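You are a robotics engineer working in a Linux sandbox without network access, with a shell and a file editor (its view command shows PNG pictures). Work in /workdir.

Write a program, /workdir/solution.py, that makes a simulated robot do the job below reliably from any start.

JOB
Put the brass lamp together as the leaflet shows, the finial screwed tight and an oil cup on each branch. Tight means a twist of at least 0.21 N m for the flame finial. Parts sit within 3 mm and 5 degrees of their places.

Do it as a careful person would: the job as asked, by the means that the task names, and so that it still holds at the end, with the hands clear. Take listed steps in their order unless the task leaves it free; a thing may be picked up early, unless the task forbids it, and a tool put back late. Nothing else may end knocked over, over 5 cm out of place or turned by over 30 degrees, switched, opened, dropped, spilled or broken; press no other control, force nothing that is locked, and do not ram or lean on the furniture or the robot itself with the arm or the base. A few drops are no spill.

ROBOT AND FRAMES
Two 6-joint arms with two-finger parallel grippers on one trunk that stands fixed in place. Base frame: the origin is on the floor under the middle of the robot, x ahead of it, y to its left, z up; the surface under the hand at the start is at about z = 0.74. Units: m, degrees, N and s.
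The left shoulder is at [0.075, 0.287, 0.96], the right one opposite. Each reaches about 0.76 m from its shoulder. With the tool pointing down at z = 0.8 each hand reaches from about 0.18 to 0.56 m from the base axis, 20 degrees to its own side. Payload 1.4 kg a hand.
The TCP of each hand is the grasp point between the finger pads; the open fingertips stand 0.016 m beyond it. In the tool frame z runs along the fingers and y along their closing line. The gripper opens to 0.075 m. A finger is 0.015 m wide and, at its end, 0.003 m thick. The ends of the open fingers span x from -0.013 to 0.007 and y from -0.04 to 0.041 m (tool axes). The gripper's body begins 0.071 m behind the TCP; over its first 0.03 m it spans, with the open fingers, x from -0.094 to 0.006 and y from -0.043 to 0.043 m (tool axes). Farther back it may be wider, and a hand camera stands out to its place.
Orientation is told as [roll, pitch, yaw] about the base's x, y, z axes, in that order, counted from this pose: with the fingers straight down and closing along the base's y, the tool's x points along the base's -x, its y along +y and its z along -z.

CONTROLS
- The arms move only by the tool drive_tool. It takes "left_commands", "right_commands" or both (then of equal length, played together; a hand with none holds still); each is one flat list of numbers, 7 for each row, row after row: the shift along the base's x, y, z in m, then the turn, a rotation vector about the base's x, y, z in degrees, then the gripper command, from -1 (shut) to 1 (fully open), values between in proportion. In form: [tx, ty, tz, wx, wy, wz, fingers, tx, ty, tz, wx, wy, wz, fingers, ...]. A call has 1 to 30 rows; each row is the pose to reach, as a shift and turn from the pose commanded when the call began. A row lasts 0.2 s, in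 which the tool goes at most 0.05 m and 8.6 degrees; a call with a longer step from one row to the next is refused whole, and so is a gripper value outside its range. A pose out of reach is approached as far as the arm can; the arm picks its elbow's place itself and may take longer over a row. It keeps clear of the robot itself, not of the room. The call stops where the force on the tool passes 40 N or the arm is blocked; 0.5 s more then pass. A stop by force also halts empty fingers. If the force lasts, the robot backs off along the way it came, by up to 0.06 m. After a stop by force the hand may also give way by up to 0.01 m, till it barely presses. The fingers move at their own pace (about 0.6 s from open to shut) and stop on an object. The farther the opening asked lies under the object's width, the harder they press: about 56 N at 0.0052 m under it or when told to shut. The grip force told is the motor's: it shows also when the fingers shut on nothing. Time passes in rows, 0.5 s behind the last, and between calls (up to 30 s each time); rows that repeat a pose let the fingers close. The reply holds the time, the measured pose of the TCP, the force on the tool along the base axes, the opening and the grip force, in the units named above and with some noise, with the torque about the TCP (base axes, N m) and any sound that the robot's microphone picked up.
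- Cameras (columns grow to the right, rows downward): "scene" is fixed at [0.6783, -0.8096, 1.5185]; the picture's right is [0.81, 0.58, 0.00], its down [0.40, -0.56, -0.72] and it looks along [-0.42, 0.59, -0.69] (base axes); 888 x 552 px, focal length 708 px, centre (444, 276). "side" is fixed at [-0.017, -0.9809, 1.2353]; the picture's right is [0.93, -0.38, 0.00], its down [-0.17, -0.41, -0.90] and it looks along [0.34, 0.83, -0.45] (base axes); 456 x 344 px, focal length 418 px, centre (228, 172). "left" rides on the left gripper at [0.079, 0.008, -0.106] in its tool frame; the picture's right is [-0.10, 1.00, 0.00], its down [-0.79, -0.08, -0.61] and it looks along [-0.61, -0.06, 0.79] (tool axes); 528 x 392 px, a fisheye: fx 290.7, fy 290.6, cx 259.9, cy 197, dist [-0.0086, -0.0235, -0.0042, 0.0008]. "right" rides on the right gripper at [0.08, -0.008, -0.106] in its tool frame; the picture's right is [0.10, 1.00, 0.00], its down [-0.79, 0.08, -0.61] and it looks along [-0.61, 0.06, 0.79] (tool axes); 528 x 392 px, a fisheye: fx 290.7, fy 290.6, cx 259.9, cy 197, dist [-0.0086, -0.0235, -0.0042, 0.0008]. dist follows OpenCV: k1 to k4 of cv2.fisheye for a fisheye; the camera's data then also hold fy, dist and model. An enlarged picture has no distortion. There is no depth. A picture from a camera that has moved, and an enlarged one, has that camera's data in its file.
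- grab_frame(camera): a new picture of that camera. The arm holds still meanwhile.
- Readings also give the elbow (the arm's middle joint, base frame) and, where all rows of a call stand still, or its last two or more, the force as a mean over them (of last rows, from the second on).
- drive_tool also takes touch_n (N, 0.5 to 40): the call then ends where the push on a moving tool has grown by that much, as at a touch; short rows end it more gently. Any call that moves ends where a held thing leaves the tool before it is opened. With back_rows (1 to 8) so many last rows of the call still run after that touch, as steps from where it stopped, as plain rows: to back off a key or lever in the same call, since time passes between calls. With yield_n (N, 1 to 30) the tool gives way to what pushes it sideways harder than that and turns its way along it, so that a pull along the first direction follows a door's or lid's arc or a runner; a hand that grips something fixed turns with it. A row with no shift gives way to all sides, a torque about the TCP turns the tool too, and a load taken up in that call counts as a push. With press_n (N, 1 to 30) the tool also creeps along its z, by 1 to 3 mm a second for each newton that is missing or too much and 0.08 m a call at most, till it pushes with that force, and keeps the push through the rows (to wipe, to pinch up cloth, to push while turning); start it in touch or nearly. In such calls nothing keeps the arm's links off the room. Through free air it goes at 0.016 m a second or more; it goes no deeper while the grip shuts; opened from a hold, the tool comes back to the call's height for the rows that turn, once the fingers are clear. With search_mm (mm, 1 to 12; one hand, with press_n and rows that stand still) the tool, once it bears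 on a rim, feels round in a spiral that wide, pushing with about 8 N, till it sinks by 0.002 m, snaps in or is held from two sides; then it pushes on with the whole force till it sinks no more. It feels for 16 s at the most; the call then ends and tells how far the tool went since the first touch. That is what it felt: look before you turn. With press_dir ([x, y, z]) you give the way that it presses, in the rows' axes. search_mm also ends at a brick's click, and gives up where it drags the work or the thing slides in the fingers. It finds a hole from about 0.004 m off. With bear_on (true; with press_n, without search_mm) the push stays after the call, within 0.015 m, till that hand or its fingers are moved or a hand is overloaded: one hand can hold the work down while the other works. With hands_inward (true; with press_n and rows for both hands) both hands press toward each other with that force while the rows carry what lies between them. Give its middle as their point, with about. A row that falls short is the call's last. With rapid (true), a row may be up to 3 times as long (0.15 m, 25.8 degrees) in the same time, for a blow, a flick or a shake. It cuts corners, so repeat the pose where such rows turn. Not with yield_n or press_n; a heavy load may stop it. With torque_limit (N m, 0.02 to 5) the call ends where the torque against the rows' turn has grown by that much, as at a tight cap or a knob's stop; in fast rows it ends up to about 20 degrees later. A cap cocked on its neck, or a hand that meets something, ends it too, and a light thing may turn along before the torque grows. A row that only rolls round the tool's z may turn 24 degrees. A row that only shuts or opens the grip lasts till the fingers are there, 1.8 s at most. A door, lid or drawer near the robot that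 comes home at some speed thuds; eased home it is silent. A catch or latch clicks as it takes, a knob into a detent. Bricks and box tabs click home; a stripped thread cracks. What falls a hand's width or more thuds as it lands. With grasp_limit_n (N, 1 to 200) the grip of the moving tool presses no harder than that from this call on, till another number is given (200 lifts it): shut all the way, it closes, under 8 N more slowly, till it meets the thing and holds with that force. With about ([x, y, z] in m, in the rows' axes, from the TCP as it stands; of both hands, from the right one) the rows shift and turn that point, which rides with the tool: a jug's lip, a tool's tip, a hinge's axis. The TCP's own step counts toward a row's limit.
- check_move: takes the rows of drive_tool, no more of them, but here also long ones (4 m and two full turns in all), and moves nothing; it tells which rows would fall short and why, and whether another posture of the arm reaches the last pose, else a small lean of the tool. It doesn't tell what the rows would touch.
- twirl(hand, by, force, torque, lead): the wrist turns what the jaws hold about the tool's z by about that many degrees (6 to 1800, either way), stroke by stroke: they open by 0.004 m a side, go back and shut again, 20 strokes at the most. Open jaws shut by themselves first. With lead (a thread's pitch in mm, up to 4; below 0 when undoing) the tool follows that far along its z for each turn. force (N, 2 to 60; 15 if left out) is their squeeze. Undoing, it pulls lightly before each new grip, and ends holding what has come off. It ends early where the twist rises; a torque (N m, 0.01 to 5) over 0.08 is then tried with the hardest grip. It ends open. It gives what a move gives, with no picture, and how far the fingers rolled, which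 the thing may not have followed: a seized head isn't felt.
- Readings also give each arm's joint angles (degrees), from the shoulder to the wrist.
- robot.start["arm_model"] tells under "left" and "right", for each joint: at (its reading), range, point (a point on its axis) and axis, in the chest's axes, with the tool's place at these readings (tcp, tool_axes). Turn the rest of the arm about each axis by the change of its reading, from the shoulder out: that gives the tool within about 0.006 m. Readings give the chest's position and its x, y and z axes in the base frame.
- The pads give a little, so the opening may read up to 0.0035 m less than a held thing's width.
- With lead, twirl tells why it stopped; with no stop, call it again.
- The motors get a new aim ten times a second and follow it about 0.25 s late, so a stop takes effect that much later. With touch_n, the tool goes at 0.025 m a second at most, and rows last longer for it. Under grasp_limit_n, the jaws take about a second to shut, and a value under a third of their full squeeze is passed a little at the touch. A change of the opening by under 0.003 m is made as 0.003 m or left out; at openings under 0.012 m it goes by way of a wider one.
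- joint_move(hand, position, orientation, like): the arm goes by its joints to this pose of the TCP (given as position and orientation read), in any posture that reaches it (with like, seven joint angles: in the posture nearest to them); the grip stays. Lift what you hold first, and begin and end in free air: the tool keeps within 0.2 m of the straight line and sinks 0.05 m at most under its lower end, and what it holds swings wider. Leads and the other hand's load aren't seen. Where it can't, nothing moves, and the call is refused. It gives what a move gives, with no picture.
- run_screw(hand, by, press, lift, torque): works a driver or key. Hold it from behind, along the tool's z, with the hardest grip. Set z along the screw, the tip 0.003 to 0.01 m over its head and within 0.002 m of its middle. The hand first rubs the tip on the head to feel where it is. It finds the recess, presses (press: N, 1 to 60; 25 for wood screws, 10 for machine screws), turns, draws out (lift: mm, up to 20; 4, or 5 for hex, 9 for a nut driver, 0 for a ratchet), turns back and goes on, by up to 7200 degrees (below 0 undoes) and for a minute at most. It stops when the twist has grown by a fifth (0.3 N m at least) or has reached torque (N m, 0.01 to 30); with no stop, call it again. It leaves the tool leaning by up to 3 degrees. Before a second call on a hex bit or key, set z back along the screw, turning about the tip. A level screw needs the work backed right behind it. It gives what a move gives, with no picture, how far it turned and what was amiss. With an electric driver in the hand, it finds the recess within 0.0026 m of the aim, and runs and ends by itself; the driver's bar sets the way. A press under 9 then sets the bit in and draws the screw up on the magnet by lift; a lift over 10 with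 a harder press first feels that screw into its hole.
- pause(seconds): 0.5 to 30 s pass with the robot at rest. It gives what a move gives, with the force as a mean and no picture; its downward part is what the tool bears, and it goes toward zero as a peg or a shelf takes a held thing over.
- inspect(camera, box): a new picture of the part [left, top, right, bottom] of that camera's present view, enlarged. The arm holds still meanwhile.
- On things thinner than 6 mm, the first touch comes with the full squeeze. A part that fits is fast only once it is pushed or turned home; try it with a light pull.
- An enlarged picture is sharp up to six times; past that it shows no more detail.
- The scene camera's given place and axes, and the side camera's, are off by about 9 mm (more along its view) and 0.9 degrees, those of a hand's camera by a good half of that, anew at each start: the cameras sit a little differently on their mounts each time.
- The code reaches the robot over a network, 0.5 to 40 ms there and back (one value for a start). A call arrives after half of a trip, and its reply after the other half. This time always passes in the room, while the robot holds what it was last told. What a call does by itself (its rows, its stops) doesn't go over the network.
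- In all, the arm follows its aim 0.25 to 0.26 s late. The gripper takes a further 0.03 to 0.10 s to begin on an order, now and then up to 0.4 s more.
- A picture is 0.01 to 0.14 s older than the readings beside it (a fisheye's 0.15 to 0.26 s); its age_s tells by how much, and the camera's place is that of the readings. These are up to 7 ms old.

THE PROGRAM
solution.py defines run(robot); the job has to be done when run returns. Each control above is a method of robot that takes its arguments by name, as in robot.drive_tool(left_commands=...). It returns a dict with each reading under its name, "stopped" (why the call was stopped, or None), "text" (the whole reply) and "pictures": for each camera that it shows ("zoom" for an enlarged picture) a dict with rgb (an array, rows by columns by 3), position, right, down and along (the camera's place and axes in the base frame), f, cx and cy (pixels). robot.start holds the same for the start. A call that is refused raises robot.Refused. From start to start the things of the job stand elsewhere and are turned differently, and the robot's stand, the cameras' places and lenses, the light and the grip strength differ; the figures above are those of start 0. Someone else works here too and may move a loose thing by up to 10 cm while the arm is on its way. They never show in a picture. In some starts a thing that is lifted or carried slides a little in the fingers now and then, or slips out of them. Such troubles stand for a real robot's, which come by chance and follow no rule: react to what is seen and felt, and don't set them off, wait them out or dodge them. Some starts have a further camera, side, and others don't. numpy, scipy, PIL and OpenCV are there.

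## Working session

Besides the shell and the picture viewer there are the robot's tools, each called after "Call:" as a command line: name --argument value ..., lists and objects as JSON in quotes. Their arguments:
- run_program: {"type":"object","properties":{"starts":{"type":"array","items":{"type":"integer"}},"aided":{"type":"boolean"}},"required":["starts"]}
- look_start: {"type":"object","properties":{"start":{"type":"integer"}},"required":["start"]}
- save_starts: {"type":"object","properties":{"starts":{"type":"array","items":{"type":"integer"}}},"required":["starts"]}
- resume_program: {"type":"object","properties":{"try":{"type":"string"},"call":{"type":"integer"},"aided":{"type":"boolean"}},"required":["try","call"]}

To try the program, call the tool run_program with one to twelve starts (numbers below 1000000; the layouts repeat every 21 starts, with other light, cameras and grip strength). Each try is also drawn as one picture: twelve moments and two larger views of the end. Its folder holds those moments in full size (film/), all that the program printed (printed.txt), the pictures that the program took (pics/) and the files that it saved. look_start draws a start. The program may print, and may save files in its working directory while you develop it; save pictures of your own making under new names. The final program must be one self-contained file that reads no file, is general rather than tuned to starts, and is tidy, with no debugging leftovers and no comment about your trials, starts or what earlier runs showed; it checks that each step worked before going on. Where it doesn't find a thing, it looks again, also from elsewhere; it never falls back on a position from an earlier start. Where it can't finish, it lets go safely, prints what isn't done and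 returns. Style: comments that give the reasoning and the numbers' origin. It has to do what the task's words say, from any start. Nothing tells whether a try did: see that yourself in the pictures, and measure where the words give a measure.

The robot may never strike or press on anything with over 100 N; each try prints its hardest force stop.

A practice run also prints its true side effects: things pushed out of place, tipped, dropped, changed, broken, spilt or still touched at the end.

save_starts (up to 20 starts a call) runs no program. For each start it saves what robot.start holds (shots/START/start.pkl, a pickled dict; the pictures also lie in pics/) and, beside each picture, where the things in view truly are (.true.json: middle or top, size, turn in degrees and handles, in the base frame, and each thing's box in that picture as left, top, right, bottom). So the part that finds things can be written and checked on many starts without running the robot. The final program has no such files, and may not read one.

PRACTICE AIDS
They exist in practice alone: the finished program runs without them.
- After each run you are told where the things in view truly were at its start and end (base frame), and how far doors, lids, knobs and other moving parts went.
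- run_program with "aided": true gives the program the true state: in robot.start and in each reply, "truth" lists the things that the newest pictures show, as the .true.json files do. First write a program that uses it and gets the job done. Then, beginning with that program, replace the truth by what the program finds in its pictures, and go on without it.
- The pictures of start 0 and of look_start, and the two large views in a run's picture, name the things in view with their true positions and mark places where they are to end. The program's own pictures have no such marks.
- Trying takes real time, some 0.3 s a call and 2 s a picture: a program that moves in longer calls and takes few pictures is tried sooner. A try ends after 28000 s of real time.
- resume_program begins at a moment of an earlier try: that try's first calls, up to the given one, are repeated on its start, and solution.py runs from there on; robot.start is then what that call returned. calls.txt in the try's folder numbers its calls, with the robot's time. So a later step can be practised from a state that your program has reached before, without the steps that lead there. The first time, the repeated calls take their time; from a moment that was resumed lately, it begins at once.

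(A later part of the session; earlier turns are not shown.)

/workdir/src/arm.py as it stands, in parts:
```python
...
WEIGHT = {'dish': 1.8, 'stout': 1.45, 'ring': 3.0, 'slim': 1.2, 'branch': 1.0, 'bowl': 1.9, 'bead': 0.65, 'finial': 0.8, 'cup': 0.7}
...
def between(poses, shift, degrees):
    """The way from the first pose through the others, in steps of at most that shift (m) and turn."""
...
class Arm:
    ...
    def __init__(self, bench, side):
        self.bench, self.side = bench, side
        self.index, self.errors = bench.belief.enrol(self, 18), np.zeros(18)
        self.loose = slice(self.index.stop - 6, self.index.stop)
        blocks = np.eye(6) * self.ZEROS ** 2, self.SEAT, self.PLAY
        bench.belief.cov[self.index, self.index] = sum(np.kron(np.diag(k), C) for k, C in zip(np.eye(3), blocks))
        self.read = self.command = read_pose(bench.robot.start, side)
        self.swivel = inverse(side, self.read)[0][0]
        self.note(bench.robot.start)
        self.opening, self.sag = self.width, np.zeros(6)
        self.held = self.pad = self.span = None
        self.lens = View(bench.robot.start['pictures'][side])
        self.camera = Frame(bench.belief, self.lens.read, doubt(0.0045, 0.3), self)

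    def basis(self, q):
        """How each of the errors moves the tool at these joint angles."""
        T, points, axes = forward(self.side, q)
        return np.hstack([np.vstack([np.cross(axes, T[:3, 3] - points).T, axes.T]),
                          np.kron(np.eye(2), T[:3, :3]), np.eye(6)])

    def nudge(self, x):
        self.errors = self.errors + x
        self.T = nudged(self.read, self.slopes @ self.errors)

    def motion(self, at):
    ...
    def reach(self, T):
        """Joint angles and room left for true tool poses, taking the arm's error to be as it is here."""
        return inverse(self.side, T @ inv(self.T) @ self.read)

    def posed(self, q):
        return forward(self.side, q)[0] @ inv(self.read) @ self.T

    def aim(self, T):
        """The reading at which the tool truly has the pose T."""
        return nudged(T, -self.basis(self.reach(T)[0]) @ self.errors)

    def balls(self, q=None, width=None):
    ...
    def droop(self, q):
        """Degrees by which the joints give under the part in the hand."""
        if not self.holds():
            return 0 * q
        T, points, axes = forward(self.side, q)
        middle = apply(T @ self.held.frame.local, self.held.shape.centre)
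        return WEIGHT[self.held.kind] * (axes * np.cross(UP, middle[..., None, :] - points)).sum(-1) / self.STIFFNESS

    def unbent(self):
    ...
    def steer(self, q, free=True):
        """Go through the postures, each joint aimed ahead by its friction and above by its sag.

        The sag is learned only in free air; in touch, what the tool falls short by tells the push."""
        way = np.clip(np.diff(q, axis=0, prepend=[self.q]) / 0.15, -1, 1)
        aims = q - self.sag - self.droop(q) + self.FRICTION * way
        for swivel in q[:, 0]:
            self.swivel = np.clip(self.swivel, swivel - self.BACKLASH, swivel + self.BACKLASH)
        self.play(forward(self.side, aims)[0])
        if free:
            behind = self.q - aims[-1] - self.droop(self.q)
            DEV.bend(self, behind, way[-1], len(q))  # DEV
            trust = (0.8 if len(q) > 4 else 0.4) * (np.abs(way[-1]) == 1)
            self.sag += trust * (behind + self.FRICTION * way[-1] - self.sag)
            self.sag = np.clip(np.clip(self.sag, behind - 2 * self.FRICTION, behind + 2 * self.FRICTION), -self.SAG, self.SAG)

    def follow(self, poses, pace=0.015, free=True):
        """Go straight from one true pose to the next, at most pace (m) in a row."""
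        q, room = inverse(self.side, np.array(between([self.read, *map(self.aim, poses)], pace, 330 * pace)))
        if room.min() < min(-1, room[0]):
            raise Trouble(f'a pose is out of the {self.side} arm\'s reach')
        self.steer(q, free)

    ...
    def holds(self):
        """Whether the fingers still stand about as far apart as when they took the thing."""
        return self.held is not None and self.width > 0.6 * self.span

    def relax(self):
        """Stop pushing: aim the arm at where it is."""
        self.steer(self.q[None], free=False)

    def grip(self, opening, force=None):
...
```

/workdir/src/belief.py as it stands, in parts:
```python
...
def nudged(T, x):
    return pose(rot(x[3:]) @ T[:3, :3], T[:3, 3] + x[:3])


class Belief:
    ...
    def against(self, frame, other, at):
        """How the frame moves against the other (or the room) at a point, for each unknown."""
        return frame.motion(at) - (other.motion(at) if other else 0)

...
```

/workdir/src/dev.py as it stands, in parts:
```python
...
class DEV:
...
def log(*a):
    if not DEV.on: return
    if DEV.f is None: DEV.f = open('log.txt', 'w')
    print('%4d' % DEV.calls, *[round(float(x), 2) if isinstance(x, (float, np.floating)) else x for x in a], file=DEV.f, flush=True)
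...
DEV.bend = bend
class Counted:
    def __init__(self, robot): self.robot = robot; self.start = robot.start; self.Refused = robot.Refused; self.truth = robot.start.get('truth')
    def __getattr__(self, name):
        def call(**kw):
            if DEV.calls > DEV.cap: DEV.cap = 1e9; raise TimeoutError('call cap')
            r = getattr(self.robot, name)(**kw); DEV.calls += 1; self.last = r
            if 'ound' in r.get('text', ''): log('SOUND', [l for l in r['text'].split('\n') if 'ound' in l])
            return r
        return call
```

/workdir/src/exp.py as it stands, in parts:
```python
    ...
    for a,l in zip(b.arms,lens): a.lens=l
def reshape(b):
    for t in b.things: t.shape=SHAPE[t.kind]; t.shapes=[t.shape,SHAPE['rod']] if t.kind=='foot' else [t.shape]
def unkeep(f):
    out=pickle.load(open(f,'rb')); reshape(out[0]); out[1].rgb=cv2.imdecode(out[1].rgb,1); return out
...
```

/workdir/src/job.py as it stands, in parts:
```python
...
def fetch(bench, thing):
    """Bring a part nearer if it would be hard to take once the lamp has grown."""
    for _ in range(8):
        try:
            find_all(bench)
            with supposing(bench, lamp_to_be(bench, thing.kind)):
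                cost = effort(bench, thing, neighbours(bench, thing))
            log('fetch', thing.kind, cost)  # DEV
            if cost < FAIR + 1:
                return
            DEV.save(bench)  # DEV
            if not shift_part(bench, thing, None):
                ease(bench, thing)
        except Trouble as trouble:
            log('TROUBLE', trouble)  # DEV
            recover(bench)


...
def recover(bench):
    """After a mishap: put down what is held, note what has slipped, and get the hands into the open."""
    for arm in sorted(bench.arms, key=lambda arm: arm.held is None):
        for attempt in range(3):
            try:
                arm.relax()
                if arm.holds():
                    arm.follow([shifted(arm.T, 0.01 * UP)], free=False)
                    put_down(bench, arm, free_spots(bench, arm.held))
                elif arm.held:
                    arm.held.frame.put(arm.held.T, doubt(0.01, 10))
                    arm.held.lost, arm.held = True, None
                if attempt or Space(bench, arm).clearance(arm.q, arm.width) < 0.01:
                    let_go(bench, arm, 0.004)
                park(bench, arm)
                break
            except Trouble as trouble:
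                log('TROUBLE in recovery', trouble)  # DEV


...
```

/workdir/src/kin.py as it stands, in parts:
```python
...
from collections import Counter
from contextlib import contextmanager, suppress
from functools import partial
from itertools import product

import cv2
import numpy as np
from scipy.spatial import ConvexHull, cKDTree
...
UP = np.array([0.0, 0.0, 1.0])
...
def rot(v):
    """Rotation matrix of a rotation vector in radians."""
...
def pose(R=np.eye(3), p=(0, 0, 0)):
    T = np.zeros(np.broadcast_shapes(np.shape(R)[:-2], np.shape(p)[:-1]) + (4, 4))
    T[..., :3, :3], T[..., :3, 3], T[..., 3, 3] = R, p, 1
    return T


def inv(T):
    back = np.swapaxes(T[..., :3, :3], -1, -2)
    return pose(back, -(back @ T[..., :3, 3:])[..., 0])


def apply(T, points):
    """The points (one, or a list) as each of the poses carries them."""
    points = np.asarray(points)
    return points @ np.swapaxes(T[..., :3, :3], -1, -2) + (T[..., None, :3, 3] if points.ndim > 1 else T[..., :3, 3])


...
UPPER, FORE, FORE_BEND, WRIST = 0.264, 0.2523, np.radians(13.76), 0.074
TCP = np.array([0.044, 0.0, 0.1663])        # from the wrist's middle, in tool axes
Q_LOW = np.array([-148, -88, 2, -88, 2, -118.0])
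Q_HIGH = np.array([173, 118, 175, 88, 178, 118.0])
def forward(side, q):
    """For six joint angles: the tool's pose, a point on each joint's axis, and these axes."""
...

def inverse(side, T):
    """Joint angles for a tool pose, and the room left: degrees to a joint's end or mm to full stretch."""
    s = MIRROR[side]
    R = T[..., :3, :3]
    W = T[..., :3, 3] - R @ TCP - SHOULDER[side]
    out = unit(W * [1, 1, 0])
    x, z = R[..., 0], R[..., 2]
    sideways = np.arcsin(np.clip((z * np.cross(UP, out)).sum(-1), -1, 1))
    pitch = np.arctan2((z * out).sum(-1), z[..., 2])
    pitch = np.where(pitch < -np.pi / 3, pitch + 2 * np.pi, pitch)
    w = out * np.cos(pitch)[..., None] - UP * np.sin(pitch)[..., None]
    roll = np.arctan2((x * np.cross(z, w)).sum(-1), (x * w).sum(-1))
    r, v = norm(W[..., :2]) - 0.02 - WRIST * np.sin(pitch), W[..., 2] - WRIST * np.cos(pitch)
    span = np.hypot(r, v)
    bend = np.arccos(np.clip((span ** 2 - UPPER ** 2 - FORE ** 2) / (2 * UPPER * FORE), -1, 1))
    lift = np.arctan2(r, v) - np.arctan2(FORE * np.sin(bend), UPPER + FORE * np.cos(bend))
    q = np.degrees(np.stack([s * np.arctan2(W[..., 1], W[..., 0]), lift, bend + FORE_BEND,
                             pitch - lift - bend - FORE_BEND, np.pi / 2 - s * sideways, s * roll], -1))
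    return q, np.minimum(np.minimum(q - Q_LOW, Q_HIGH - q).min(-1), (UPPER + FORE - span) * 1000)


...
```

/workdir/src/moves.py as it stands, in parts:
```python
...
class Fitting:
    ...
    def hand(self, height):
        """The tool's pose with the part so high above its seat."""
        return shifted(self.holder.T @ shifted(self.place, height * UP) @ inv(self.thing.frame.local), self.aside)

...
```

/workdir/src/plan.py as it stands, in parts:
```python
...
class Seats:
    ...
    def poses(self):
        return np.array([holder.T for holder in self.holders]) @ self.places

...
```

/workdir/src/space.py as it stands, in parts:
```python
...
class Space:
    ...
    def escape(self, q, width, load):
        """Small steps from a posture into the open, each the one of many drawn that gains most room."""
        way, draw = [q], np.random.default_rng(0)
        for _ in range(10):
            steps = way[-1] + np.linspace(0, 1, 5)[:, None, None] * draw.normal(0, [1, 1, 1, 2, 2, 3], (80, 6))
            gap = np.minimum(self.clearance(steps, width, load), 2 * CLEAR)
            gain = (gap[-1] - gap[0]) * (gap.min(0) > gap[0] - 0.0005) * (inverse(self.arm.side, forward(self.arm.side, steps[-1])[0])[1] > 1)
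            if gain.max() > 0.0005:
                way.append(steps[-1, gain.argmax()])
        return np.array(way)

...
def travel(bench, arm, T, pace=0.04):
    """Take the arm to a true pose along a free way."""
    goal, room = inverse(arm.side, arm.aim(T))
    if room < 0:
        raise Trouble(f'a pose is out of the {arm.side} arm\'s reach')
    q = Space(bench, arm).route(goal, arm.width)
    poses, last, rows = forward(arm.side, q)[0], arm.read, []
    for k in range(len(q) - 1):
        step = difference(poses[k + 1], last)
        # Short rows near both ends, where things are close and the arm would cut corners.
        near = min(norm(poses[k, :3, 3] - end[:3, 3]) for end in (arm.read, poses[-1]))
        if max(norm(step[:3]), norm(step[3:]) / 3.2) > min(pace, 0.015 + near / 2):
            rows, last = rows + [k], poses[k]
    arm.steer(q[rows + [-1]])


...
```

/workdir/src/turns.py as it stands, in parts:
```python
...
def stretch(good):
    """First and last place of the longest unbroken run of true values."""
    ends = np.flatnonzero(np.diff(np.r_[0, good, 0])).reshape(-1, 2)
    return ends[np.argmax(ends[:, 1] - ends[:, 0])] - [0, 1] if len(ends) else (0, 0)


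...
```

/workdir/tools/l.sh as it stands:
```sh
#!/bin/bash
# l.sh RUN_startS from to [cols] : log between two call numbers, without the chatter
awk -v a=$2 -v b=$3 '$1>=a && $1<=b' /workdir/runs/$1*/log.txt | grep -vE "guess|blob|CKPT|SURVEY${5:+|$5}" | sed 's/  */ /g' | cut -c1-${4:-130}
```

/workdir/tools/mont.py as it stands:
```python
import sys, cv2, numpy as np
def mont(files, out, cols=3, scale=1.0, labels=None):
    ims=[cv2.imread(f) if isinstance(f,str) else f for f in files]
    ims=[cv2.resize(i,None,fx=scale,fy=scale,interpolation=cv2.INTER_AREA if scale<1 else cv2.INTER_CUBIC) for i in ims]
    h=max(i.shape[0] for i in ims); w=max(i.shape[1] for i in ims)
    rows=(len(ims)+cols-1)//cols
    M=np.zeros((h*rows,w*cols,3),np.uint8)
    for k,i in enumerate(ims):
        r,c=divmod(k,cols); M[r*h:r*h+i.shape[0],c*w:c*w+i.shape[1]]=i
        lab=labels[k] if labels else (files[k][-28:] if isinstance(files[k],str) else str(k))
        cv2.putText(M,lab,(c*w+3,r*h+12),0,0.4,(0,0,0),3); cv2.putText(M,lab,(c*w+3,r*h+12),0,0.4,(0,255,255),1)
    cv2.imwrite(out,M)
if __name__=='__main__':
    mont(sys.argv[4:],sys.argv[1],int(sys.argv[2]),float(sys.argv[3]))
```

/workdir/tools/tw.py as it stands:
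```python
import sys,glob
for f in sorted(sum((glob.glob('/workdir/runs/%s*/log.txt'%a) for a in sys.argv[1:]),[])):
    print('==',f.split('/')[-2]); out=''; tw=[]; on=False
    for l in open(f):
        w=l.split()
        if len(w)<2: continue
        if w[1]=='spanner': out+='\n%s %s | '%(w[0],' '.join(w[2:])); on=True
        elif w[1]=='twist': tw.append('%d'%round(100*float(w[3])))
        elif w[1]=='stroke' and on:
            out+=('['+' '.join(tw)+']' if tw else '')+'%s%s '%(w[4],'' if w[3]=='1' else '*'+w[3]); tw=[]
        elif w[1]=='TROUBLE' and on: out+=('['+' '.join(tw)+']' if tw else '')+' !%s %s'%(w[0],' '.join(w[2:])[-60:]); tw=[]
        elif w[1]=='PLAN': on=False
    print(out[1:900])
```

```bash
cd /workdir; python3 tools/tw.py 028 | cut -c1-520 | sed -E 's/^([0-9]+ [a-z]+ [0-9]+ \[[^]]*\] \| )([0-9.*-]+ ){9,11}/\1.. /'
```

```text
== 028_start73
901 right 40 [ 91. 59.8 28.5 -2.7 -34. ] | .. 2.63 2.42 1.87 1.42 [-6 -6 -8 1 -5 -4 -3 2 -6 -3 -2 -3 -3 -5 -1 -7 -4 2 -2 3 -5 -4 -2 2 -4]1.0 [-6 4 7 -2 -5 -2 -2 1 0 4 -3 2 0 -3 -1 1 1 3 -3 -1 5 -3 -1 -2 0]0.52 [-4 -7 -3 -5 -4 -4 -6 0 0 -5 -6 -6]0.35 [-4 -2 2 1 2 5 7 13 12 16 30 26 32 41 53]0.44 
== 028_start74
769 left 50 [ 31.8 0.6 -30.7 -61.9 -93.2] | .. 2.78 2.36 2.11 1.63 1.16 [-1 -2 -4 -3 -4 -2 0 -6 -1 -3 -9]1.23 [3 0 1 4 2 4 4 6 5 2 5 5 -1 0 4 5 -2 3 3 -3 -1 2 2 2 -1]0.64 [0 -2 -3 3 -1 -1 0 4 4 0 -3 -7]0.61 [9 18 13 20 22 31 27 40 42 34 54]0.3 
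== 028_start75
958 right 40 [ 99.4 68.1 36.9 5.6 -25.6] | .. 2.75 2.51 2.46 1.91 1.95 1.6 1.43 [3 0 -5 20 13 9 16 24 26 44 39 48]0.95 
== 028_start76
1005 left 50 [ 25.5 -5.7 -37. -68.2 -99.5] | ..  !1128 the left arm would fall short
1141 right 30 [ 91.2 60. 28.7 -2.5 -33.8] | 3.88 3.21 2.8 2.71 1.95 1.55 [-6 -2 -6 -4 5 -1 0 0 0 -2 -3 1 -1 -1 0 -2 -7 -4 1 -2 1 -2 -1 -6 -4]1.4 [5 13 7 13 11 12 19 25 26 36 41 46]1.63 
== 028_start77
801 right 50 [102.3 71.1 39.8 8.6 -22.7] | .. 2.92 2.49 2.03 1.7 1.25 [-1 4 1 4 4 3 5 1 2 -4 3 4 -3 -2 0 1 -4 5 2 1 -1 -3 0 0 2]0.87 [1 2 -2 1 2 4 -6 8 1 -4 4 1 3 -1]0.7 [-3 -4 1 -7 1 -3 -6 5 4 12 0 8 11 15 15 20 24 34 34 30 22 25 20 25 19]0.33 [27 24 18 7 -3 -14 12 30 26 27 21 9]0.28 [6 6 6 10 12 14 11 13 16 8 -9 -2 11 18 26 35 32] !1191 ng left the tool; the commanded pose is now the measured one
1201 right 40 [ 97.3 67.3 37.3 7.3 -22.7] |  !1228 ng left the tool; the commanded pose is now the measured one
1240 right 40 [ 97.3 67.3 37.3 7.3 -22.7] | [-1 -2 23 41 40]0.59 [15 4 -4 -4 28 37]0.67 [27 7 10 6 7] !1317 ng left the tool; the commanded pose is now the measured one
1327 right 40 [ 97.3 67.3 37.3 7.3 -22.7] |  !1353 the right arm is held up
1365 right 40 [ 97.3 67.3 37.3 7.3 -22.7] |  !1379 the right arm is held up
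1391 right 40 
== 028_start78
1379 left 50 [ 35.9 4.7 -26.6 -57.8 -89.1] | .. 2.39 2.01 2.37 2.02 1.58 [5 5 0 3 2 0 -1 -1 -5 -3 1 -1 6]1.26 [-2 -3 1 -3 1 5 6 -4 4 4 -2 3 -1 4 6 0 4 0 -1 4 3 0 -2 -3 7]0.46 [-6 -1 0 6 6 5 12 10 16 11 27]0.22 [21 17 22 26 31 36 43 49]0.86 
== 028_start79
799 right 30 [ 85.5 54.3 23. -8.2 -39.5] | .. 3.14 3.06 2.76 1.91 1.38 [-1 2 -2 -4 0 -3 -4 -1 -5 6 2 2 -1 3 1 -3 -1 4 0 1 -2 -1 -2 -1 3]1.21 [-6 -4 1 0 1 3 -2 -1 -6 -4]0.92 [1 0 -2 4 6 -1 8 8 6 12 10 13 16 17 35 30 35 45 54]1.07 
== 028_start80
928 left 50 [ 29. -2.2 -33.5 -64.7 -96. ] |  !937 a pose is out of the left arm's reach
949 left 50 [ 24. -6. -36. -66. -96.] |  !950 a pose is out of the left arm's reach
955 left 50 [ 24. -6. -36. -66. -96.] |  !956 a pose is out of the left arm's reach
960 left 50 [ 24. -6. -36. -66. -96.] |  !961 a pose is out of the left arm's reach
965 left 50 [ 24. -6. -36. -66. -96.] |  !966 a pose is out of the left arm's reach
970 left 50 [ 24. -6. -36. -66. -96.] |  !971 a pose is out of the left arm's reach
975 left 50 [ 24. -6. -36. -66. -96.] |  !976 a pose is out of the left arm's reach
980 left 50 [ 24. -6. -36. -66. -96.] |  !981 a pose is out of the left arm's reach
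985 left 50 [ 24. -6. -36. -66. -96.] |  !986 a pose is out of the left arm's reach
990 left 50 [ 24. -6. -36. -66. -96.] |  !991 a pose is out of the left arm's reach
995 left 50 [ 24. -6. -36. -66. -96.] |  !996 a pose is
== 028_start81

== 028_start82

== 028_start83
941 right 40 [ 95.6 64.4 33.1 1.9 -29.4] | .. 2.75 2.21 1.8 1.41 [-4 -2 8 -3 -1 -5 0 1 2 -8 -3 -4 6 -3 0 0 -2 0 -2 -5 2 4 -2]1.26 [1 1 1 -2 -2 -7 -2 -4 -2 1 -4 -4 -3 1 0 -2 2 -5 6 0 3 0 -3 1 6]0.82 [-4 1 -4 0 -5 -4 -5 -5 1 -2 -1]0.61 [2 -4 0 6 7 4 4 7 15 13 16 20 25 28 41 43]0.41 
== 028_start84
800 right 40 [ 98.4 67.1 35.9 4.6 -26.6] | .. 2.59 2.19 1.66 1.33 [-7 -9 -4 -7 -1 -7 -4 -1 -10 -6 -4 -3 0 0 -4 1 -5 -2 -2 -3 -4 -5 -4 1 -2]1.58 [0 -4 -7 0 -6 0 -3 -3 0 0 -5 0 8 4 -3 2 4 -2 -7 2 -1 3 -1 0 2]1.09 [-2 -4 1 3 1 0 -8 -1 -7 0 -1]0.71 [-1 1 1 -2 -2 2 2 6 3 2 7 11 8 12 21 18 23 31 34 42 36 26 21 25 26]0.09 [-14 12 35 46 42]0.9 
```

```bash
cd /workdir; tools/l.sh 028_start77 1185 1330 110 'settle|twist' | head -60; grep AUDIT runs/028_start77/log.txt | head -4
```

```text
1191 TROUBLE the right arm was stopped: stopped in row 3 (right hand): the held thing left the tool; the comma
1201 spanner right 40 [ 97.3 67.3 37.3 7.3 -22.7]
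1205 fit#354 right bead q 0.37 sur 1 share 0.45 [-0.7 0. -0.8] REJECTED
1205 fit#355 right bead+ q 0.43 sur 3 share 0.50 [-1.9 -0.7 -1.9] REJECTED
1205 fit#356 right bead+ q 0.69 sur 13 share 0.86 [-0.6 14.5 -5.2] REJECTED
1205 fit#357 right finial q 0.23 sur 1 share 0.98 [-0.2 1.3 -0.4] REJECTED
1205 fit#358 right finial+ q 0.29 sur 4 share 1.00 [1.7 1.7 2.3] REJECTED
1205 fit#359 right finial+ q 0.77 sur 14 share 0.82 [ 2. 15.4 -3.1] REJECTED
1208 fit#360 right bead q 0.33 sur 0 share 0.44 [-0.2 -0.2 -0.2] REJECTED
1208 fit#361 right bead+ q 0.40 sur 0 share 0.44 [-0.1 0.8 -0.4] REJECTED
1208 fit#362 right bead+ q 0.75 sur 11 share 0.78 [ 0. 13.2 -4.8] REJECTED
1208 fit#363 right finial q 0.26 sur 1 share 0.95 [0.2 1. 0.2] REJECTED
1208 fit#364 right finial+ q 0.29 sur 10 share 0.91 [-0.4 5.3 -2. ] REJECTED
1208 fit#365 right finial+ q 0.76 sur 11 share 0.80 [ 5. 11.5 -4.4] REJECTED
1211 fit#366 right bead q 0.40 sur 0 share 0.46 [-0.2 0. -0.3] REJECTED
1211 fit#367 right bead+ q 0.49 sur 1 share 0.49 [-1.3 -0.1 -1.4] REJECTED
1211 fit#368 right bead+ q 0.75 sur 12 share 0.83 [-1. 14.3 -4. ] REJECTED
1211 fit#369 right finial q 0.31 sur 2 share 0.84 [0.2 1.2 0.7] REJECTED
1211 fit#370 right finial+ q 0.30 sur 1 share 0.81 [0.4 1.6 0.1] REJECTED
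1211 fit#371 right finial+ q 0.75 sur 11 share 0.74 [ 0.6 13.5 -3. ] REJECTED
1214 fit#372 right bead q 0.39 sur 1 share 0.46 [-0.4 1. -0.3] REJECTED
1214 fit#373 right bead+ q 0.45 sur 8 share 0.59 [-2.5 4.3 -1.7] REJECTED
1214 fit#374 right bead+ q 0.62 sur 3 share 0.51 [ 1. -7.7 -0.5] REJECTED
1214 fit#375 right finial q 0.37 sur 2 share 0.85 [-0.9 1.8 -0.4] REJECTED
1214 fit#376 right finial+ q 0.41 sur 12 share 0.86 [-2.1 6.3 -0.3] REJECTED
1214 fit#377 right finial+ q 0.61 sur 15 share 0.67 [-2.7 17.1 -0.5] REJECTED
1217 fit#378 right bead q 0.51 sur 4 share 0.50 [ 1.6 -1.5 1. ] REJECTED
1217 fit#379 right bead+ q 0.45 sur 1 share 0.49 [0.3 0.5 0.9] REJECTED
1217 fit#380 right bead+ q 0.59 sur 10 share 0.67 [-9.5 9.5 2.7] REJECTED
1217 fit#381 right finial q 0.35 sur 0 share 0.94 [-0.1 -0.1 -0.5] REJECTED
1217 fit#382 right finial+ q 0.41 sur 13 share 0.90 [-4.6 5.2 -0.5] REJECTED
1217 fit#383 right finial+ q 0.54 sur 6 share 0.80 [-7.3 8.6 -1. ] REJECTED
1220 fit#384 right bead q 0.35 sur 4 share 0.50 [-1.7 1.7 1. ] REJECTED
1220 fit#385 right bead+ q 0.47 sur 8 share 0.47 [-0.5 2.8 3.5] REJECTED
1220 fit#386 right bead+ q 0.90 sur 5 share 0.47 [-6.8 6.4 2.9] 
1220 fit#387 right finial q 0.75 sur 6 share 0.63 [-3.9 3.8 -0.9] 
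1223 fit#388 right bead q 0.76 sur 13 share 0.46 [-0.9 3.1 2.8] 
1223 fit#389 right bead+ q 0.81 sur 7 share 0.46 [-1. 3.2 3. ] 
1223 fit#390 right bead+ q 0.84 sur 2 share 0.46 [-1.1 3.9 2.8] 
1223 fit#391 right finial q 0.57 sur 3 share 0.81 [ 0.9 0. -0.7] REJECTED
1223 fit#392 right finial+ q 0.60 sur 3 share 0.81 [ 1.2 -0.9 -1.6] REJECTED
1223 fit#393 right finial+ q 0.57 sur 1 share 0.81 [ 1.6 -1.4 -1.6] REJECTED
1228 TROUBLE the right arm was stopped: stopped in row 3 (right hand): the held thing left the tool; the comma
1240 spanner right 40 [ 97.3 67.3 37.3 7.3 -22.7]
1244 fit#394 right bead q 0.56 sur 17 share 0.46 [4.7 4.1 2.1] REJECTED
1244 fit#395 right bead+ q 0.67 sur 22 share 0.77 [-3.9 10.2 -2.5] REJECTED
1244 fit#396 right bead+ q 0.68 sur 6 share 0.77 [-4.2 10.3 -2.2] REJECTED
1244 fit#397 right finial q 0.30 sur 1 share 0.96 [-0.7 -0.9 -0.7] REJECTED
1244 fit#398 right finial+ q 0.28 sur 1 share 0.96 [-1.1 -0.8 -0.9] REJECTED
1244 fit#399 right finial+ q 0.68 sur 11 share 0.85 [ 0.5 12.9 -2.9] REJECTED
1247 fit#400 right bead q 0.70 sur 31 share 0.75 [-2.3 9.8 -2.4] REJECTED
1247 fit#401 right bead+ q 0.61 sur 8 share 0.48 [4. 3.7 2.2] REJECTED
1247 fit#402 right bead+ q 0.72 sur 6 share 0.76 [-3. 10.1 -1.9] REJECTED
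1247 fit#403 right finial q 0.25 sur 1 share 1.00 [ 0.7 -0.6 1. ] REJECTED
1247 fit#404 right finial+ q 0.32 sur 13 share 0.93 [-0.4 6.7 -1.8] REJECTED
1247 fit#405 right finial+ q 0.80 sur 9 share 0.98 [-0.6 12.4 -1. ] 
1250 fit#406 right bead q 0.90 sur 7 share 0.53 [-3.1 4.8 -0.9] 
1250 fit#407 right finial q 0.72 sur 3 share 0.90 [-0. 1.1 0.4] 
1250 fit#408 right finial+ q 0.72 sur 2 share 0.90 [-0.1 1.3 0.5] 
1250 fit#409 right finial+ q 0.78 sur 1 share 0.90 [-2.4 2.1 1.5] 
1556 AUDIT foot WRONG dish d [ -4.9 -21.9 -28.9] yaw -0 up [-0. -0.  1.] true [0. 0. 1.]
1556 AUDIT dish ok d [ -4.7 -21.9   0. ] yaw -0 up [-0. -0.  1.] true [0. 0. 1.]
1556 AUDIT stout ok d [ -5.3 -21.6   0. ] yaw -0 up [-0. -0.  1.] true [0. 0. 1.]
1556 AUDIT ring ok d [ -4.5 -22.4   0. ] yaw 23 up [-0.  0.  1.] true [0. 0. 1.]
```

```bash
cd /workdir; tools/l.sh 028_start78 64 150 130 'fetch' | head -64
```

```text
 66 fit#37 right branch q 0.94 sur 4 share 1.00 [ 4.2 -1.8 0.1] 
 68 settle [ 1. 0.8 0.4 -2.7 0.1 -2. ] [ -0.2 -7. 7. -11.5 0. -0.8]
 69 fit#38 right branch q 0.25 sur 1 share 0.31 [-0.3 0.6 0.7] REJECTED
 69 fit#39 right branch+ q 0.29 sur 25 share 0.45 [0.1 2.4 6.8] REJECTED
 69 fit#40 right branch+ q 0.77 sur 12 share 0.48 [ 6.7 2.2 10. ] REJECTED
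 69 TROUBLE the branch is not where it was
 80 fit#41 scene foot q 0.94 sur 0 share 1.00 [ 0. -0.1 0. ] 
 81 fit#42 scene bowl q 0.84 sur 0 share 1.00 [ 0. -0.2 0.2] 
 82 fit#43 scene dish q 1.00 sur 0 share 1.00 [-0.1 0.2 -0.2] 
 83 fit#44 scene branch q 0.93 sur 0 share 1.00 [-0. -0. -0.] 
 85 fit#45 scene branch! q 0.87 sur 0 share 1.00 [-0.6 -0.2 -0. ] 
 85 FOUND branch scene ok d [-4.9 -0.8 1. ] yaw -0 up [0.1 1. 0. ] true [0.1 1. 0. ]
 85 RELAY branch inf 0.0 5.38 ('right', np.float64(0.0))
 89 fit#46 right branch q 0.95 sur 2 share 1.00 [ 1.6 -0.3 -0.9] 
 91 settle [ 2.9 0.5 2.7 5.9 -3.9 -2.1] [ -0.8 -7. 7. -10. -2.9 0.1]
 93 settle [ 4. 1. 7.5 9.3 -13.1 -0.9] [ -0.8 -7. 7. -11.4 -2.9 0.1]
 94 settle [ 2.4 -0.1 -0.8 6.5 -7.4 -3. ] [-0.8 -7. 7. -9.3 -2.9 0.1]
 95 fit#47 right branch q 0.93 sur 5 share 0.45 [0.2 2.5 1.3] 
 97 settle [ 1.3 -1.2 -8.8 -6.4 10.6 -2.1] [ -0.2 -7. 7. -15. -2.9 0.1]
 99 settle [ 6.6 1.8 3.4 8.2 -14.4 -2.7] [ 0.4 -7. 7. -15. -2.9 0.1]
 100 settle [ 4.9 3.2 3. 7.3 -12.4 1. ] [ 0.4 -7. 7. -15. -2.9 0.1]
 100 before close [-4.9 -3.2 -3. -7.3 12.4 -1. ]
 100 TROUBLE the fingers do not get round the branch
 110 RELAY branch inf 0.0 6.44 ('right', np.float64(0.0))
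 114 fit#48 right branch q 0.94 sur 0 share 1.00 [ 0.2 -0.2 -0.2] 
 116 settle [ 0.1 -0.5 -7.6 -2.9 9.3 -2.1] [ 0.6 -7. 7. -15. -1.6 0.9]
 118 settle [ 6.6 3.4 11.4 17.7 -25.3 -2.5] [ 0.6 -7. 7. -15. -1.6 0.5]
 119 settle [ 6.8 3.5 11.2 17.7 -25.3 -2.6] [ 0.6 -7. 7. -15. -1.6 0.5]
 120 fit#49 right branch q 0.94 sur 1 share 0.38 [ 0.5 1. -0.5] 
 122 settle [ 6.2 2.2 0.2 8.4 -7.9 -3.9] [ 1.2 -7. 7. -15. -1.3 0.5]
 123 TROUBLE the right arm was stopped: stopped in row 2 (right hand): the force on the tool passed its limit at 40 N (the reading
 132 RELAY branch inf 0.0 7.74 ('right', np.float64(0.0))
 136 fit#50 right branch q 0.95 sur 1 share 1.00 [ 0.1 -1.9 -0.5] 
 138 settle [ 3.8 3.8 6.6 12. -13.5 -3.1] [ 1. -7. 7. -15. -3.3 0.7]
 139 settle [ 1.8 2.4 1.6 8. -9.4 -2. ] [ 1. -7. 7. -15. -3.3 -0.2]
 140 settle [ 0.3 1.9 -0.1 8.3 -7.7 -0.1] [ 1. -4.3 -3. -4.4 -3.3 -1.1]
 141 fit#51 right branch q 0.80 sur 8 share 0.39 [-0.3 3.6 1.1] 
 143 settle [ 6.7 5.6 3.8 9.9 -12. 2. ] [ 0.6 -7. 7. -15. -2.9 -1.3]
 145 settle [ 7. 5.8 4. 10.9 -13.9 2.8] [ 0.6 -7. 7. -15. -2.9 -1.3]
 146 settle [ 6.9 5.9 4. 11.1 -12.1 3.1] [ 0.6 -7. 7. -15. -2.6 -1.3]
 146 before close [ -6.9 -5.9 -4. -11.1 12.1 -3.1]
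 146 TROUBLE the fingers do not get round the branch
```

```bash
cd /workdir; grep -h -A3 "SHORT" runs/028_start8[34]/log.txt runs/028_start76/log.txt | grep -v "fit#\|CKPT\|^--" | sed 's/  */ /g' | cut -c1-420 | head -30; for s in 83:1402 84:331 84:341 84:450; do tools/l.sh 028_start${s%:*} $((${s#*:}-8)) $((${s#*:})) 100 'fit#|settle|SHORT' | tail -4; done
```

```text
1402 SHORT left hand would fall short: row 21, 22, 23, 24 (row 21: the arm would meet the other arm; short by 0.016 m and 1.0 degrees; no clear posture reaches the last pose from here; it does with the tool turned by [-8.0, 0.0, -13.0] degrees about the base axes) 24 [-34.5 -11.3 106.8 60.2 91. -0.2] (array([ 63.8, 29.8, 74. , 41.9, 138.4, 47.2]), np.float64(39.62673684605113))
1402 face left -72 20 0.27
 331 SHORT right hand would fall short: row 11, 12, 13 (row 11: the arm would meet the robot's body; short by 0.01 m and 1.0 degrees; no clear posture reaches the last pose from here; it does with the tool turned by [-8.0, 11.0, -7.0] degrees about the base axes) 13 [ 42.5 -35.5 110.5 65.1 93.4 3.9] (array([ 22.4, -10.8, 160.1, -7.5, 105.3, 17.5]), np.float64(14.926594419741093))
 331 TROUBLE the right arm would fall short
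 341 SHORT left hand would fall short: row 2, 3, 4 (row 2: the arm would meet the robot's body; short by 0.006 m and 0.0 degrees; no clear posture reaches the last pose from here; it does with the tool turned by [-10.0, 0.0, -11.0] degrees about the base axes) 4 [ 69.9 65.4 41.1 48.1 133.1 58.6] (array([ 72.5, 69.7, 39.9, 49.5, 135.6, 61.4]), np.float64(13.384004130409078))
 341 TROUBLE the left arm would fall short
 450 SHORT left hand would fall short: row 23, 24, 25, 26, 27, 28, 29, 30 (row 23: the arm would meet the robot's body; short by 0.021 m and 5.0 degrees; no clear posture reaches the last pose from here) 30 [-36.8 -8.4 105.7 58.5 87.6 -1.8] (array([107.9, 17.8, 86.5, 86. , 143.1, 101. ]), np.float64(2.0396532505401552))
 450 face left -108 20 0.33
1128 SHORT left hand would fall short: row 1, 2, 3, 4, 5, 6, 7, 8, 9, 10, 11, 12, 13, 14, 15, 16, 17, 18, 19, 20, 21, 22, 23 (row 1: joint 3, 4 at its end (1 is at the shoulder); short by 0.004 m and 6.0 degrees; another posture of the arm reaches the last pose) 23 [ 28.5 57.6 26.2 74.4 43.5 -58.8] (array([ 49.8, 63.1, 14.7, 84.5, 136.8, 71.5]), np.float64(0.016994457879504488))
1128 TROUBLE the left arm would fall short
1396 closed 42.8 46.6
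1399 in hand 42.8 [-0.3 -0.8 0.1 -0.7 -0.5 1.1]
1401 face left 0 20 0.33
1402 face left -72 20 0.27
 326 seated slim [1 1 1] [ 0.1 -0.4 -0.2] 0.26
 327 PLAN branch 2.56 ('right', np.int64(345), np.int64(2)) 0
 331 TROUBLE the right arm would fall short
 337 PLAN branch 2.25 ('left', np.int64(289), np.int64(1)) 0
 341 TROUBLE the left arm would fall short
 444 closed 18.4 19.84
 447 in hand 18.4 [ 0.9 -0. -0. 0. 0.6 0.1]
 449 face left -12 20 0.42
 450 face left -108 20 0.33
```

```bash
cd /workdir; tools/ed <<'E'
sub('kin.py',('''def inverse(side, T):
    """Joint angles for a tool pose, and the room left: degrees to a joint's end or mm to full stretch."""''',
'''def inverse(side, T, zeros=0.0):
    """Joint readings for a tool pose, and the room left: degrees to a joint's end or mm to the usable stretch."""'''),
('''np.pi / 2 - s * sideways, s * roll], -1))
    return q, np.minimum(np.minimum(q - Q_LOW, Q_HIGH - q).min(-1), (UPPER + FORE - span) * 1000)''',
'''np.pi / 2 - s * sideways, s * roll], -1)) - zeros
    return q, np.minimum(np.minimum(q - Q_LOW, Q_HIGH - q).min(-1), (STRETCH - span) * 1000)'''),
('''TCP = np.array''','''STRETCH = UPPER + FORE - 0.004              # any straighter, the elbow hunts and the tool with it by a centimetre
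TCP = np.array'''))
sub('belief.py',("return pose(rot(x[3:]) @ T[:3, :3], T[:3, 3] + x[:3])","return pose(rot(x[3:]) @ T[..., :3, :3], T[..., :3, 3] + x[:3])"))
sub('arm.py',("""        self.T = nudged(self.read, self.slopes @ self.errors)
""","""        self.zeros, self.seat = np.degrees(self.errors[:6]), nudged(np.eye(4), self.errors[6:12])
        self.T = self.posed(self.q)
"""),
('''        """Joint angles and room left for true tool poses, taking the arm's error to be as it is here."""
        return inverse(self.side, T @ inv(self.T) @ self.read)

    def posed(self, q):
        return forward(self.side, q)[0] @ inv(self.read) @ self.T

    def aim(self, T):
        """The reading at which the tool truly has the pose T."""
        return nudged(T, -self.basis(self.reach(T)[0]) @ self.errors)
''','''        """Joint readings and room left for true tool poses."""
        return inverse(self.side, nudged(T, -self.errors[12:]) @ inv(self.seat), self.zeros)

    def posed(self, q):
        """True tool poses for joint readings."""
        return nudged(forward(self.side, q + self.zeros)[0] @ self.seat, self.errors[12:])
'''),
("q, room = inverse(self.side, np.array(between([self.read, *map(self.aim, poses)], pace, 330 * pace)))",
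 "q, room = self.reach(np.array(between([self.T, *poses], pace, 330 * pace)))"),
("""        aims = q - self.sag - self.droop(q) + self.FRICTION * way
""","""        aims = q - self.sag - self.droop(q) + self.FRICTION * way
        aims[:, 2] = np.maximum(aims[:, 2], 23)     # the elbow is straight at 14 degrees
"""),
('''        """Degrees by which the joints give under the part in the hand."""
        if not self.holds():
            return 0 * q
        T, points, axes = forward(self.side, q)
        middle = apply(T @ self.held.frame.local, self.held.shape.centre)
        return WEIGHT[self.held.kind] * (axes * np.cross(UP, middle[..., None, :] - points)).sum(-1) / self.STIFFNESS
''','''        """Degrees by which the joints give under the part in the hand, or the twist that it works against."""
        T, points, axes = forward(self.side, q)
        torque = self.strain * UP
        if self.holds():
            middle = apply(T @ self.held.frame.local, self.held.shape.centre)
            torque = WEIGHT[self.held.kind] * np.cross(UP, middle[..., None, :] - points)
        return (axes * torque).sum(-1) / self.STIFFNESS
'''.replace('self.strain','self.working')),
("self.opening, self.sag = self.width, np.zeros(6)","self.opening, self.sag, self.working = self.width, np.zeros(6), 0.0"),
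('''        """Stop pushing: aim the arm at where it is."""
''','''        """Stop pushing: aim the arm at where it is."""
        self.working = 0.0
'''))
sub('space.py',("goal, room = inverse(arm.side, arm.aim(T))","goal, room = arm.reach(T)"),
("(inverse(self.arm.side, forward(self.arm.side, steps[-1])[0])[1] > 1)","(self.arm.reach(self.arm.posed(steps[-1]))[1] > 1)"))
sub('exp.py',("def reshape(b):\n","def reshape(b):\n    for a in b.arms: a.working=0.0; a.nudge(0)\n"))
sub('dev.py',("class Counted:","""from contextlib import contextmanager
@contextmanager
def suppress(E):
    try: yield
    except E as e: log('trouble passed over:', e)
class Counted:"""))
sub('job.py',("""        for attempt in range(3):
            try:
                arm.relax()""","""        for attempt in range(3):
            with suppress(Trouble):
                arm.relax()"""),("""                break
            except Trouble as trouble:
                log('TROUBLE in recovery', trouble)  # DEV
""","""                break
"""))
E
grep -n "\.aim\b\|aim(" src/*.py | grep -v "^src/arm0\|aim_"; grep -n "def reach" -B8 src/arm.py | head -5; for s in 73:590 75:552 77:544 78:805 78:1135; do echo == $s; tools/l.sh 028_start${s%:*} $((${s#*:}-9)) $((${s#*:})) 110 'settle' | tail -9; done
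```

```text
110-        moved = norm(moved[:3]) / 0.1 + norm(moved[3:]) / 0.5
111-        kept = np.exp(-moved)
112-        self.bench.belief.cov[self.loose] *= kept
113-        self.bench.belief.cov[:, self.loose] *= kept
114-        backlash = self.slopes[:, 0] * np.radians(self.BACKLASH) * (min(moved / 0.01, 1) * 0.3 + 0.5 * (1 - kept))
== 73:590
 586 before close [-0.3 -0.2 0.1 -4.4 2.7 -0.1]
 587 closed 15.4 18.32
 590 fit#214 right branch q 0.48 sur 2 share 0.93 [-0.1 0.5 -1.2] REJECTED
 590 fit#215 right branch+ q 0.68 sur 5 share 0.94 [ 2.4 3. -2.7] REJECTED
 590 fit#216 right branch+ q 0.70 sur 1 share 0.94 [ 0.4 4.4 -1.6] REJECTED
 590 fit#217 right branch+ q 0.69 sur 1 share 0.93 [-0.5 4.6 -1. ] REJECTED
 590 TROUBLE the branch is not in the fingers as it should be
== 75:552
 543 fit#192 right branch q 0.93 sur 1 share 0.95 [ 0.3 0.7 -0.3] 
 548 before close [-0.5 -0.1 1.4 1.1 1. 0.2]
 549 closed 15.1 19.84
 552 fit#193 right branch q 0.42 sur 4 share 0.89 [ 0.3 0.2 -0.2] REJECTED
 552 fit#194 right branch+ q 0.43 sur 8 share 0.72 [-1.1 -1.1 2.2] REJECTED
 552 fit#195 right branch+ q 0.49 sur 6 share 0.80 [ -7.2 -10.1 0.2] REJECTED
 552 fit#196 right branch+ q 0.58 sur 3 share 0.77 [5.3 1.5 7.8] REJECTED
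 552 TROUBLE the branch is not in the fingers as it should be
== 77:544
 536 fit#206 right branch q 0.91 sur 1 share 1.00 [-0.3 -0.8 -0.3] 
 540 before close [ 0.2 0.7 0.4 -2.1 -2.4 3.2]
 541 closed 8.7 23.5
 544 fit#207 right branch q 0.37 sur 4 share 0.76 [0.3 0.8 1.6] REJECTED
 544 fit#208 right branch+ q 0.50 sur 8 share 0.72 [-0.1 2.7 3.5] REJECTED
 544 fit#209 right branch+ q 0.74 sur 4 share 0.82 [-0.6 9. 2. ] REJECTED
 544 fit#210 right branch+ q 0.74 sur 3 share 0.75 [-5.5 6.7 5. ] REJECTED
 544 TROUBLE the branch is not in the fingers as it should be
== 78:805
 798 fit#237 right branch q 0.85 sur 0 share 0.77 [ 0.1 -0.3 -0.5] 
 801 before close [ 0. 0.5 0.3 -1.3 1.1 -3.4]
 802 closed 11.2 15.28
 805 fit#238 right branch q 0.50 sur 4 share 0.61 [-0.2 0.4 0.9] REJECTED
 805 fit#239 right branch+ q 0.75 sur 17 share 0.76 [-1.3 5.2 2.3] REJECTED
 805 fit#240 right branch+ q 0.50 sur 4 share 0.82 [-1.1 11. -0.2] REJECTED
 805 fit#241 right branch+ q 0.67 sur 3 share 0.81 [3.9 8. 1.7] REJECTED
 805 TROUBLE the branch is not in the fingers as it should be
== 78:1135
1131 before close [ 0.9 0.2 4.3 -1.8 -2.1 -6.9]
1132 closed 15.2 19.84
1135 fit#351 right branch q 0.35 sur 3 share 0.96 [0.6 2.2 0.5] REJECTED
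1135 fit#352 right branch+ q 0.37 sur 5 share 0.98 [ 0.5 4.5 -1.8] REJECTED
1135 fit#353 right branch+ q 0.37 sur 5 share 1.00 [ 5.8 11.2 1.2] REJECTED
1135 fit#354 right branch+ q 0.43 sur 4 share 1.00 [ 4.8 10.9 -0.8] REJECTED
1135 TROUBLE the branch is not in the fingers as it should be
```

```bash
cd /workdir; cat tools/fits.py | head -12; python3 tools/mont.py v/f.png 5 1 runs/028_start73/fits/021{4,6}.jpg runs/028_start75/fits/019{3,6}.jpg runs/028_start77/fits/020{7,9}.jpg runs/028_start78/fits/0{239,241,351,354}.jpg; cat runs/02[78]_*/log.txt | grep -E " closed " | awk '{k=sprintf("%.1f",$4); a[k]=a[k]" "$3} END{for(k in a) print k":"a[k]}' | sort -n | cut -c1-200
```

```text
import sys,glob; sys.path.insert(0,'/workdir/tools')
from mont import mont
d=sorted(glob.glob('/workdir/runs/'+sys.argv[1]+'*'))[-1]; n=[int(x) for x in sys.argv[2:]]
mont(['%s/fits/%04d.jpg'%(d,i) for i in n],'/workdir/v/f.png',min(5,len(n)),1,[str(i) for i in n])
6.5: 5.2 8.4 7.5 7.3
10.0: 9.3 9.3 9.0 9.2 9.2 9.3 9.4 9.4
11.6: 11.2 11.2
11.8: 11.0 11.0 11.2 11.2
15.3: 14.5 11.2
18.3: 15.2 15.1 15.1 15.4 15.2 15.6 15.6 15.2 15.1 15.5
19.8: 18.5 18.3 18.3 18.3 18.4 15.1 18.4 18.4 18.4 18.4 18.4 18.4 18.4 18.4 15.2 18.4 18.3 18.3 18.3 18.1 18.4 18.2 18.1 18.3 18.1 18.4
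20.0: 18.6 18.9 18.7
23.5: 28.9 12.5 13.0 12.5 8.8 12.8 13.0 12.9 8.7 8.7 12.9 12.8 12.8 13.2 8.4 14.7 12.5 13.3 12.6 8.9 8.6 13.0 8.6 13.2 12.6 13.4 8.6 8.7
24.0: 22.6 24.2 23.8 22.6 22.6 22.8 24.2 23.9 22.5 24.2 24.1 22.7 23.0 24.1 24.1 24.4 24.4 24.2 24.4 23.8 22.9 22.6 24.3 24.6 23.0 24.4 23.6 22.7 22.9 23.7 24.4 22.6 23.3 24.4 24.2 22.8 23.8 23.8 22.7
26.0: 25.1 24.9 23.5 23.4 23.9 23.4 23.6 25.1 24.4 24.2 24.1 23.2 23.4 23.6 25.0 23.8 24.5
26.4: 25.5 26.0 23.0 23.0 26.0 23.0 25.7 25.5 25.8 23.0 26.0 25.9
30.0: 28.7 28.6 27.5 27.0 28.5 28.0 26.8 28.9 26.8 28.3 27.0
38.7: 38.9 38.5 39.0 34.2 34.3 39.1 38.9 34.3 39.2 37.4 37.3 38.9 39.1 38.3 38.3 34.4 39.1 34.2 39.2 38.9 37.2 34.2 34.2 34.3 34.2
46.6: 45.4 44.7 45.5 42.9 44.9 45.5 42.5 42.7 42.7 44.8 45.5 42.8 45.5 44.8 42.6 45.4 42.6 44.9 44.7 42.5 45.6 42.4 44.9 42.8 42.5 42.5 42.5 45.0
58.0: 57.0 57.5 57.2 57.5 57.5 57.5 57.1 57.5 57.5 57.3 57.1 57.4 57.3 57.1 57.4 57.4 57.4 57.4 57.2 57.2 57.2 57.1 57.2 57.4 57.2 57.5 57.6 57.2 57.3 57.1 57.2 57.4 57.2
```

View /workdir/v/f.png

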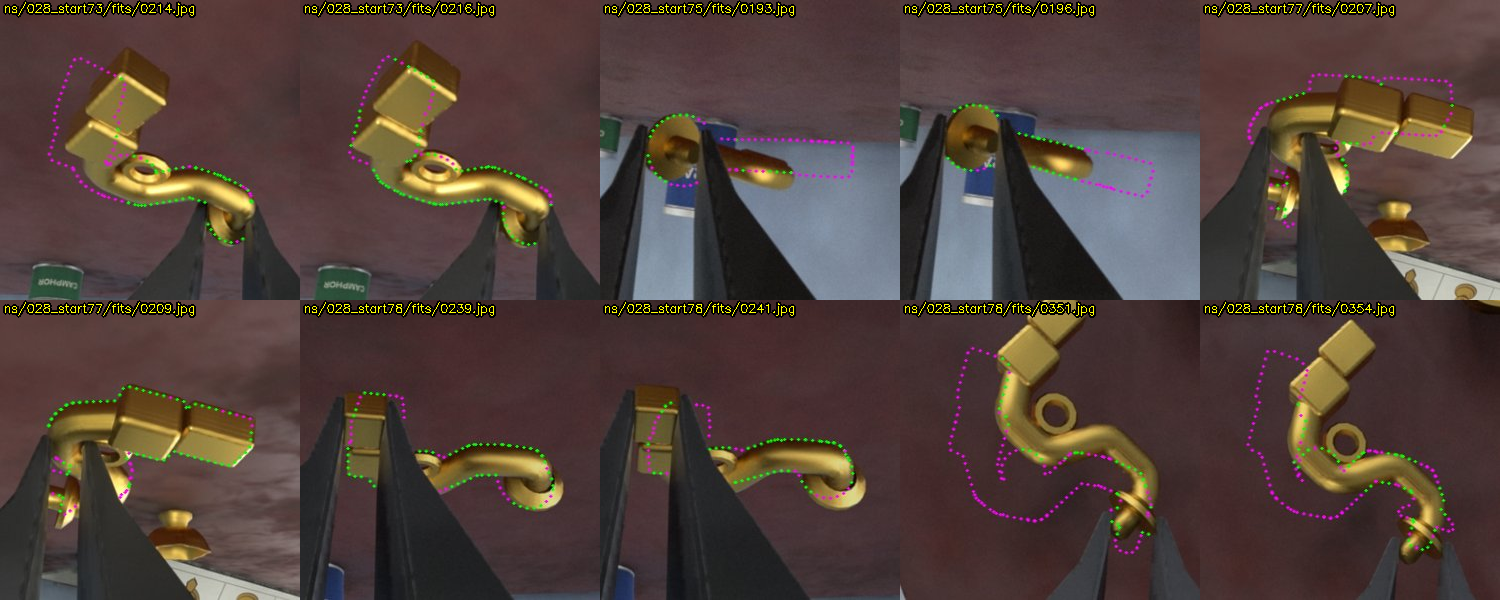

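```bash
cd /workdir; for s in 73:95 79:1109 80:743 80:855 83:829; do echo == $s; tools/l.sh 028_start${s%:*} $((${s#*:}-5)) $((${s#*:}+18)) 100 'settle|scene (foot|dish|bowl|ring|stout|slim) q|RELAY|PLAN' | grep -B5 -A30 "TROUBLE" | grep -E "REJ|TROUBLE|FOUND|right|left" | head -7; done
```

```text
== 73:95
 95 fit#49 right branch q 0.62 sur 12 share 1.00 [ 3.3 0.6 -2.5] REJECTED
 95 fit#50 right branch+ q 0.65 sur 8 share 1.00 [ 2.9 0.5 -3.7] REJECTED
 95 fit#51 right branch+ q 0.75 sur 4 share 1.00 [ 2.6 1. -5.8] REJECTED
 95 TROUBLE the branch is not where it was
 111 FOUND branch scene ok d [ 1.5 -3.6 0.4] yaw -1 up [0.1 1. 0. ] true [0.1 1. 0. ]
== 79:1109
1109 fit#346 left cup q 0.23 sur 1 share 1.00 [ 1.3 1.2 -0. ] REJECTED
1109 fit#347 left cup+ q 0.23 sur 7 share 1.00 [ 3.6 -0.2 3.1] REJECTED
1109 fit#348 left cup+ q 0.26 sur 8 share 1.00 [11.1 4.5 3.4] REJECTED
1109 TROUBLE the cup is not where it was
1120 fit#353 scene branch q 0.67 sur 0 share 0.87 [ 0. -0. -0.] REJECTED
1122 FOUND cup scene ok d [ 3.6 -1.9 -0. ] yaw -1 up [-0. -0. 1.] true [0. 0. 1.]
1126 fit#356 right cup q 0.97 sur 5 share 1.00 [-1. 2.7 1. ] 
== 80:743
 743 fit#267 left bowl q 0.17 sur 2 share 1.00 [ 1.5 -1.7 -0.2] REJECTED
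 743 fit#268 left bowl+ q 0.19 sur 9 share 1.00 [0.6 3.6 3.6] REJECTED
 743 fit#269 left bowl+ q 0.25 sur 14 share 1.00 [16. -5.5 1.1] REJECTED
 743 TROUBLE the bowl is not where it was
 757 FOUND bowl scene ok d [-0.9 9.5 0.1] yaw 1 up [-0. 0. 1.] true [0. 0. 1.]
 761 fit#276 left bowl q 0.81 sur 18 share 1.00 [-2.8 2.6 -3.9] 
 761 fit#277 left bowl+ q 0.83 sur 11 share 1.00 [-3. 2.7 -3.7] 
== 80:855
 855 fit#314 left finial q 0.57 sur 11 share 1.00 [-3.8 -0.7 -1.3] REJECTED
 855 fit#315 left finial+ q 0.62 sur 6 share 1.00 [-3.8 0.2 -0.7] REJECTED
 855 fit#316 left finial+ q 0.62 sur 1 share 1.00 [-4. 0.3 0.4] REJECTED
 855 TROUBLE the finial is not where it was
 872 fit#321 scene branch q 0.27 sur 0 share 0.56 [ 0. -0. 0.] REJECTED
== 83:829
 829 fit#287 left bead q 0.34 sur 9 share 1.00 [-2.3 0.7 -2.6] REJECTED
 829 fit#288 left bead+ q 0.31 sur 18 share 1.00 [ 2.8 -5.4 5.1] REJECTED
 829 fit#289 left bead+ q 0.58 sur 11 share 1.00 [ 8.6 -11.3 3.9] REJECTED
 829 TROUBLE the bead is not where it was
 842 FOUND bead scene ok d [8.8 6.7 0. ] yaw 0 up [-0. 0. 1.] true [0. 0. 1.]
 846 fit#296 left bead q 0.98 sur 8 share 1.00 [-2.9 3. -1.1] 
```

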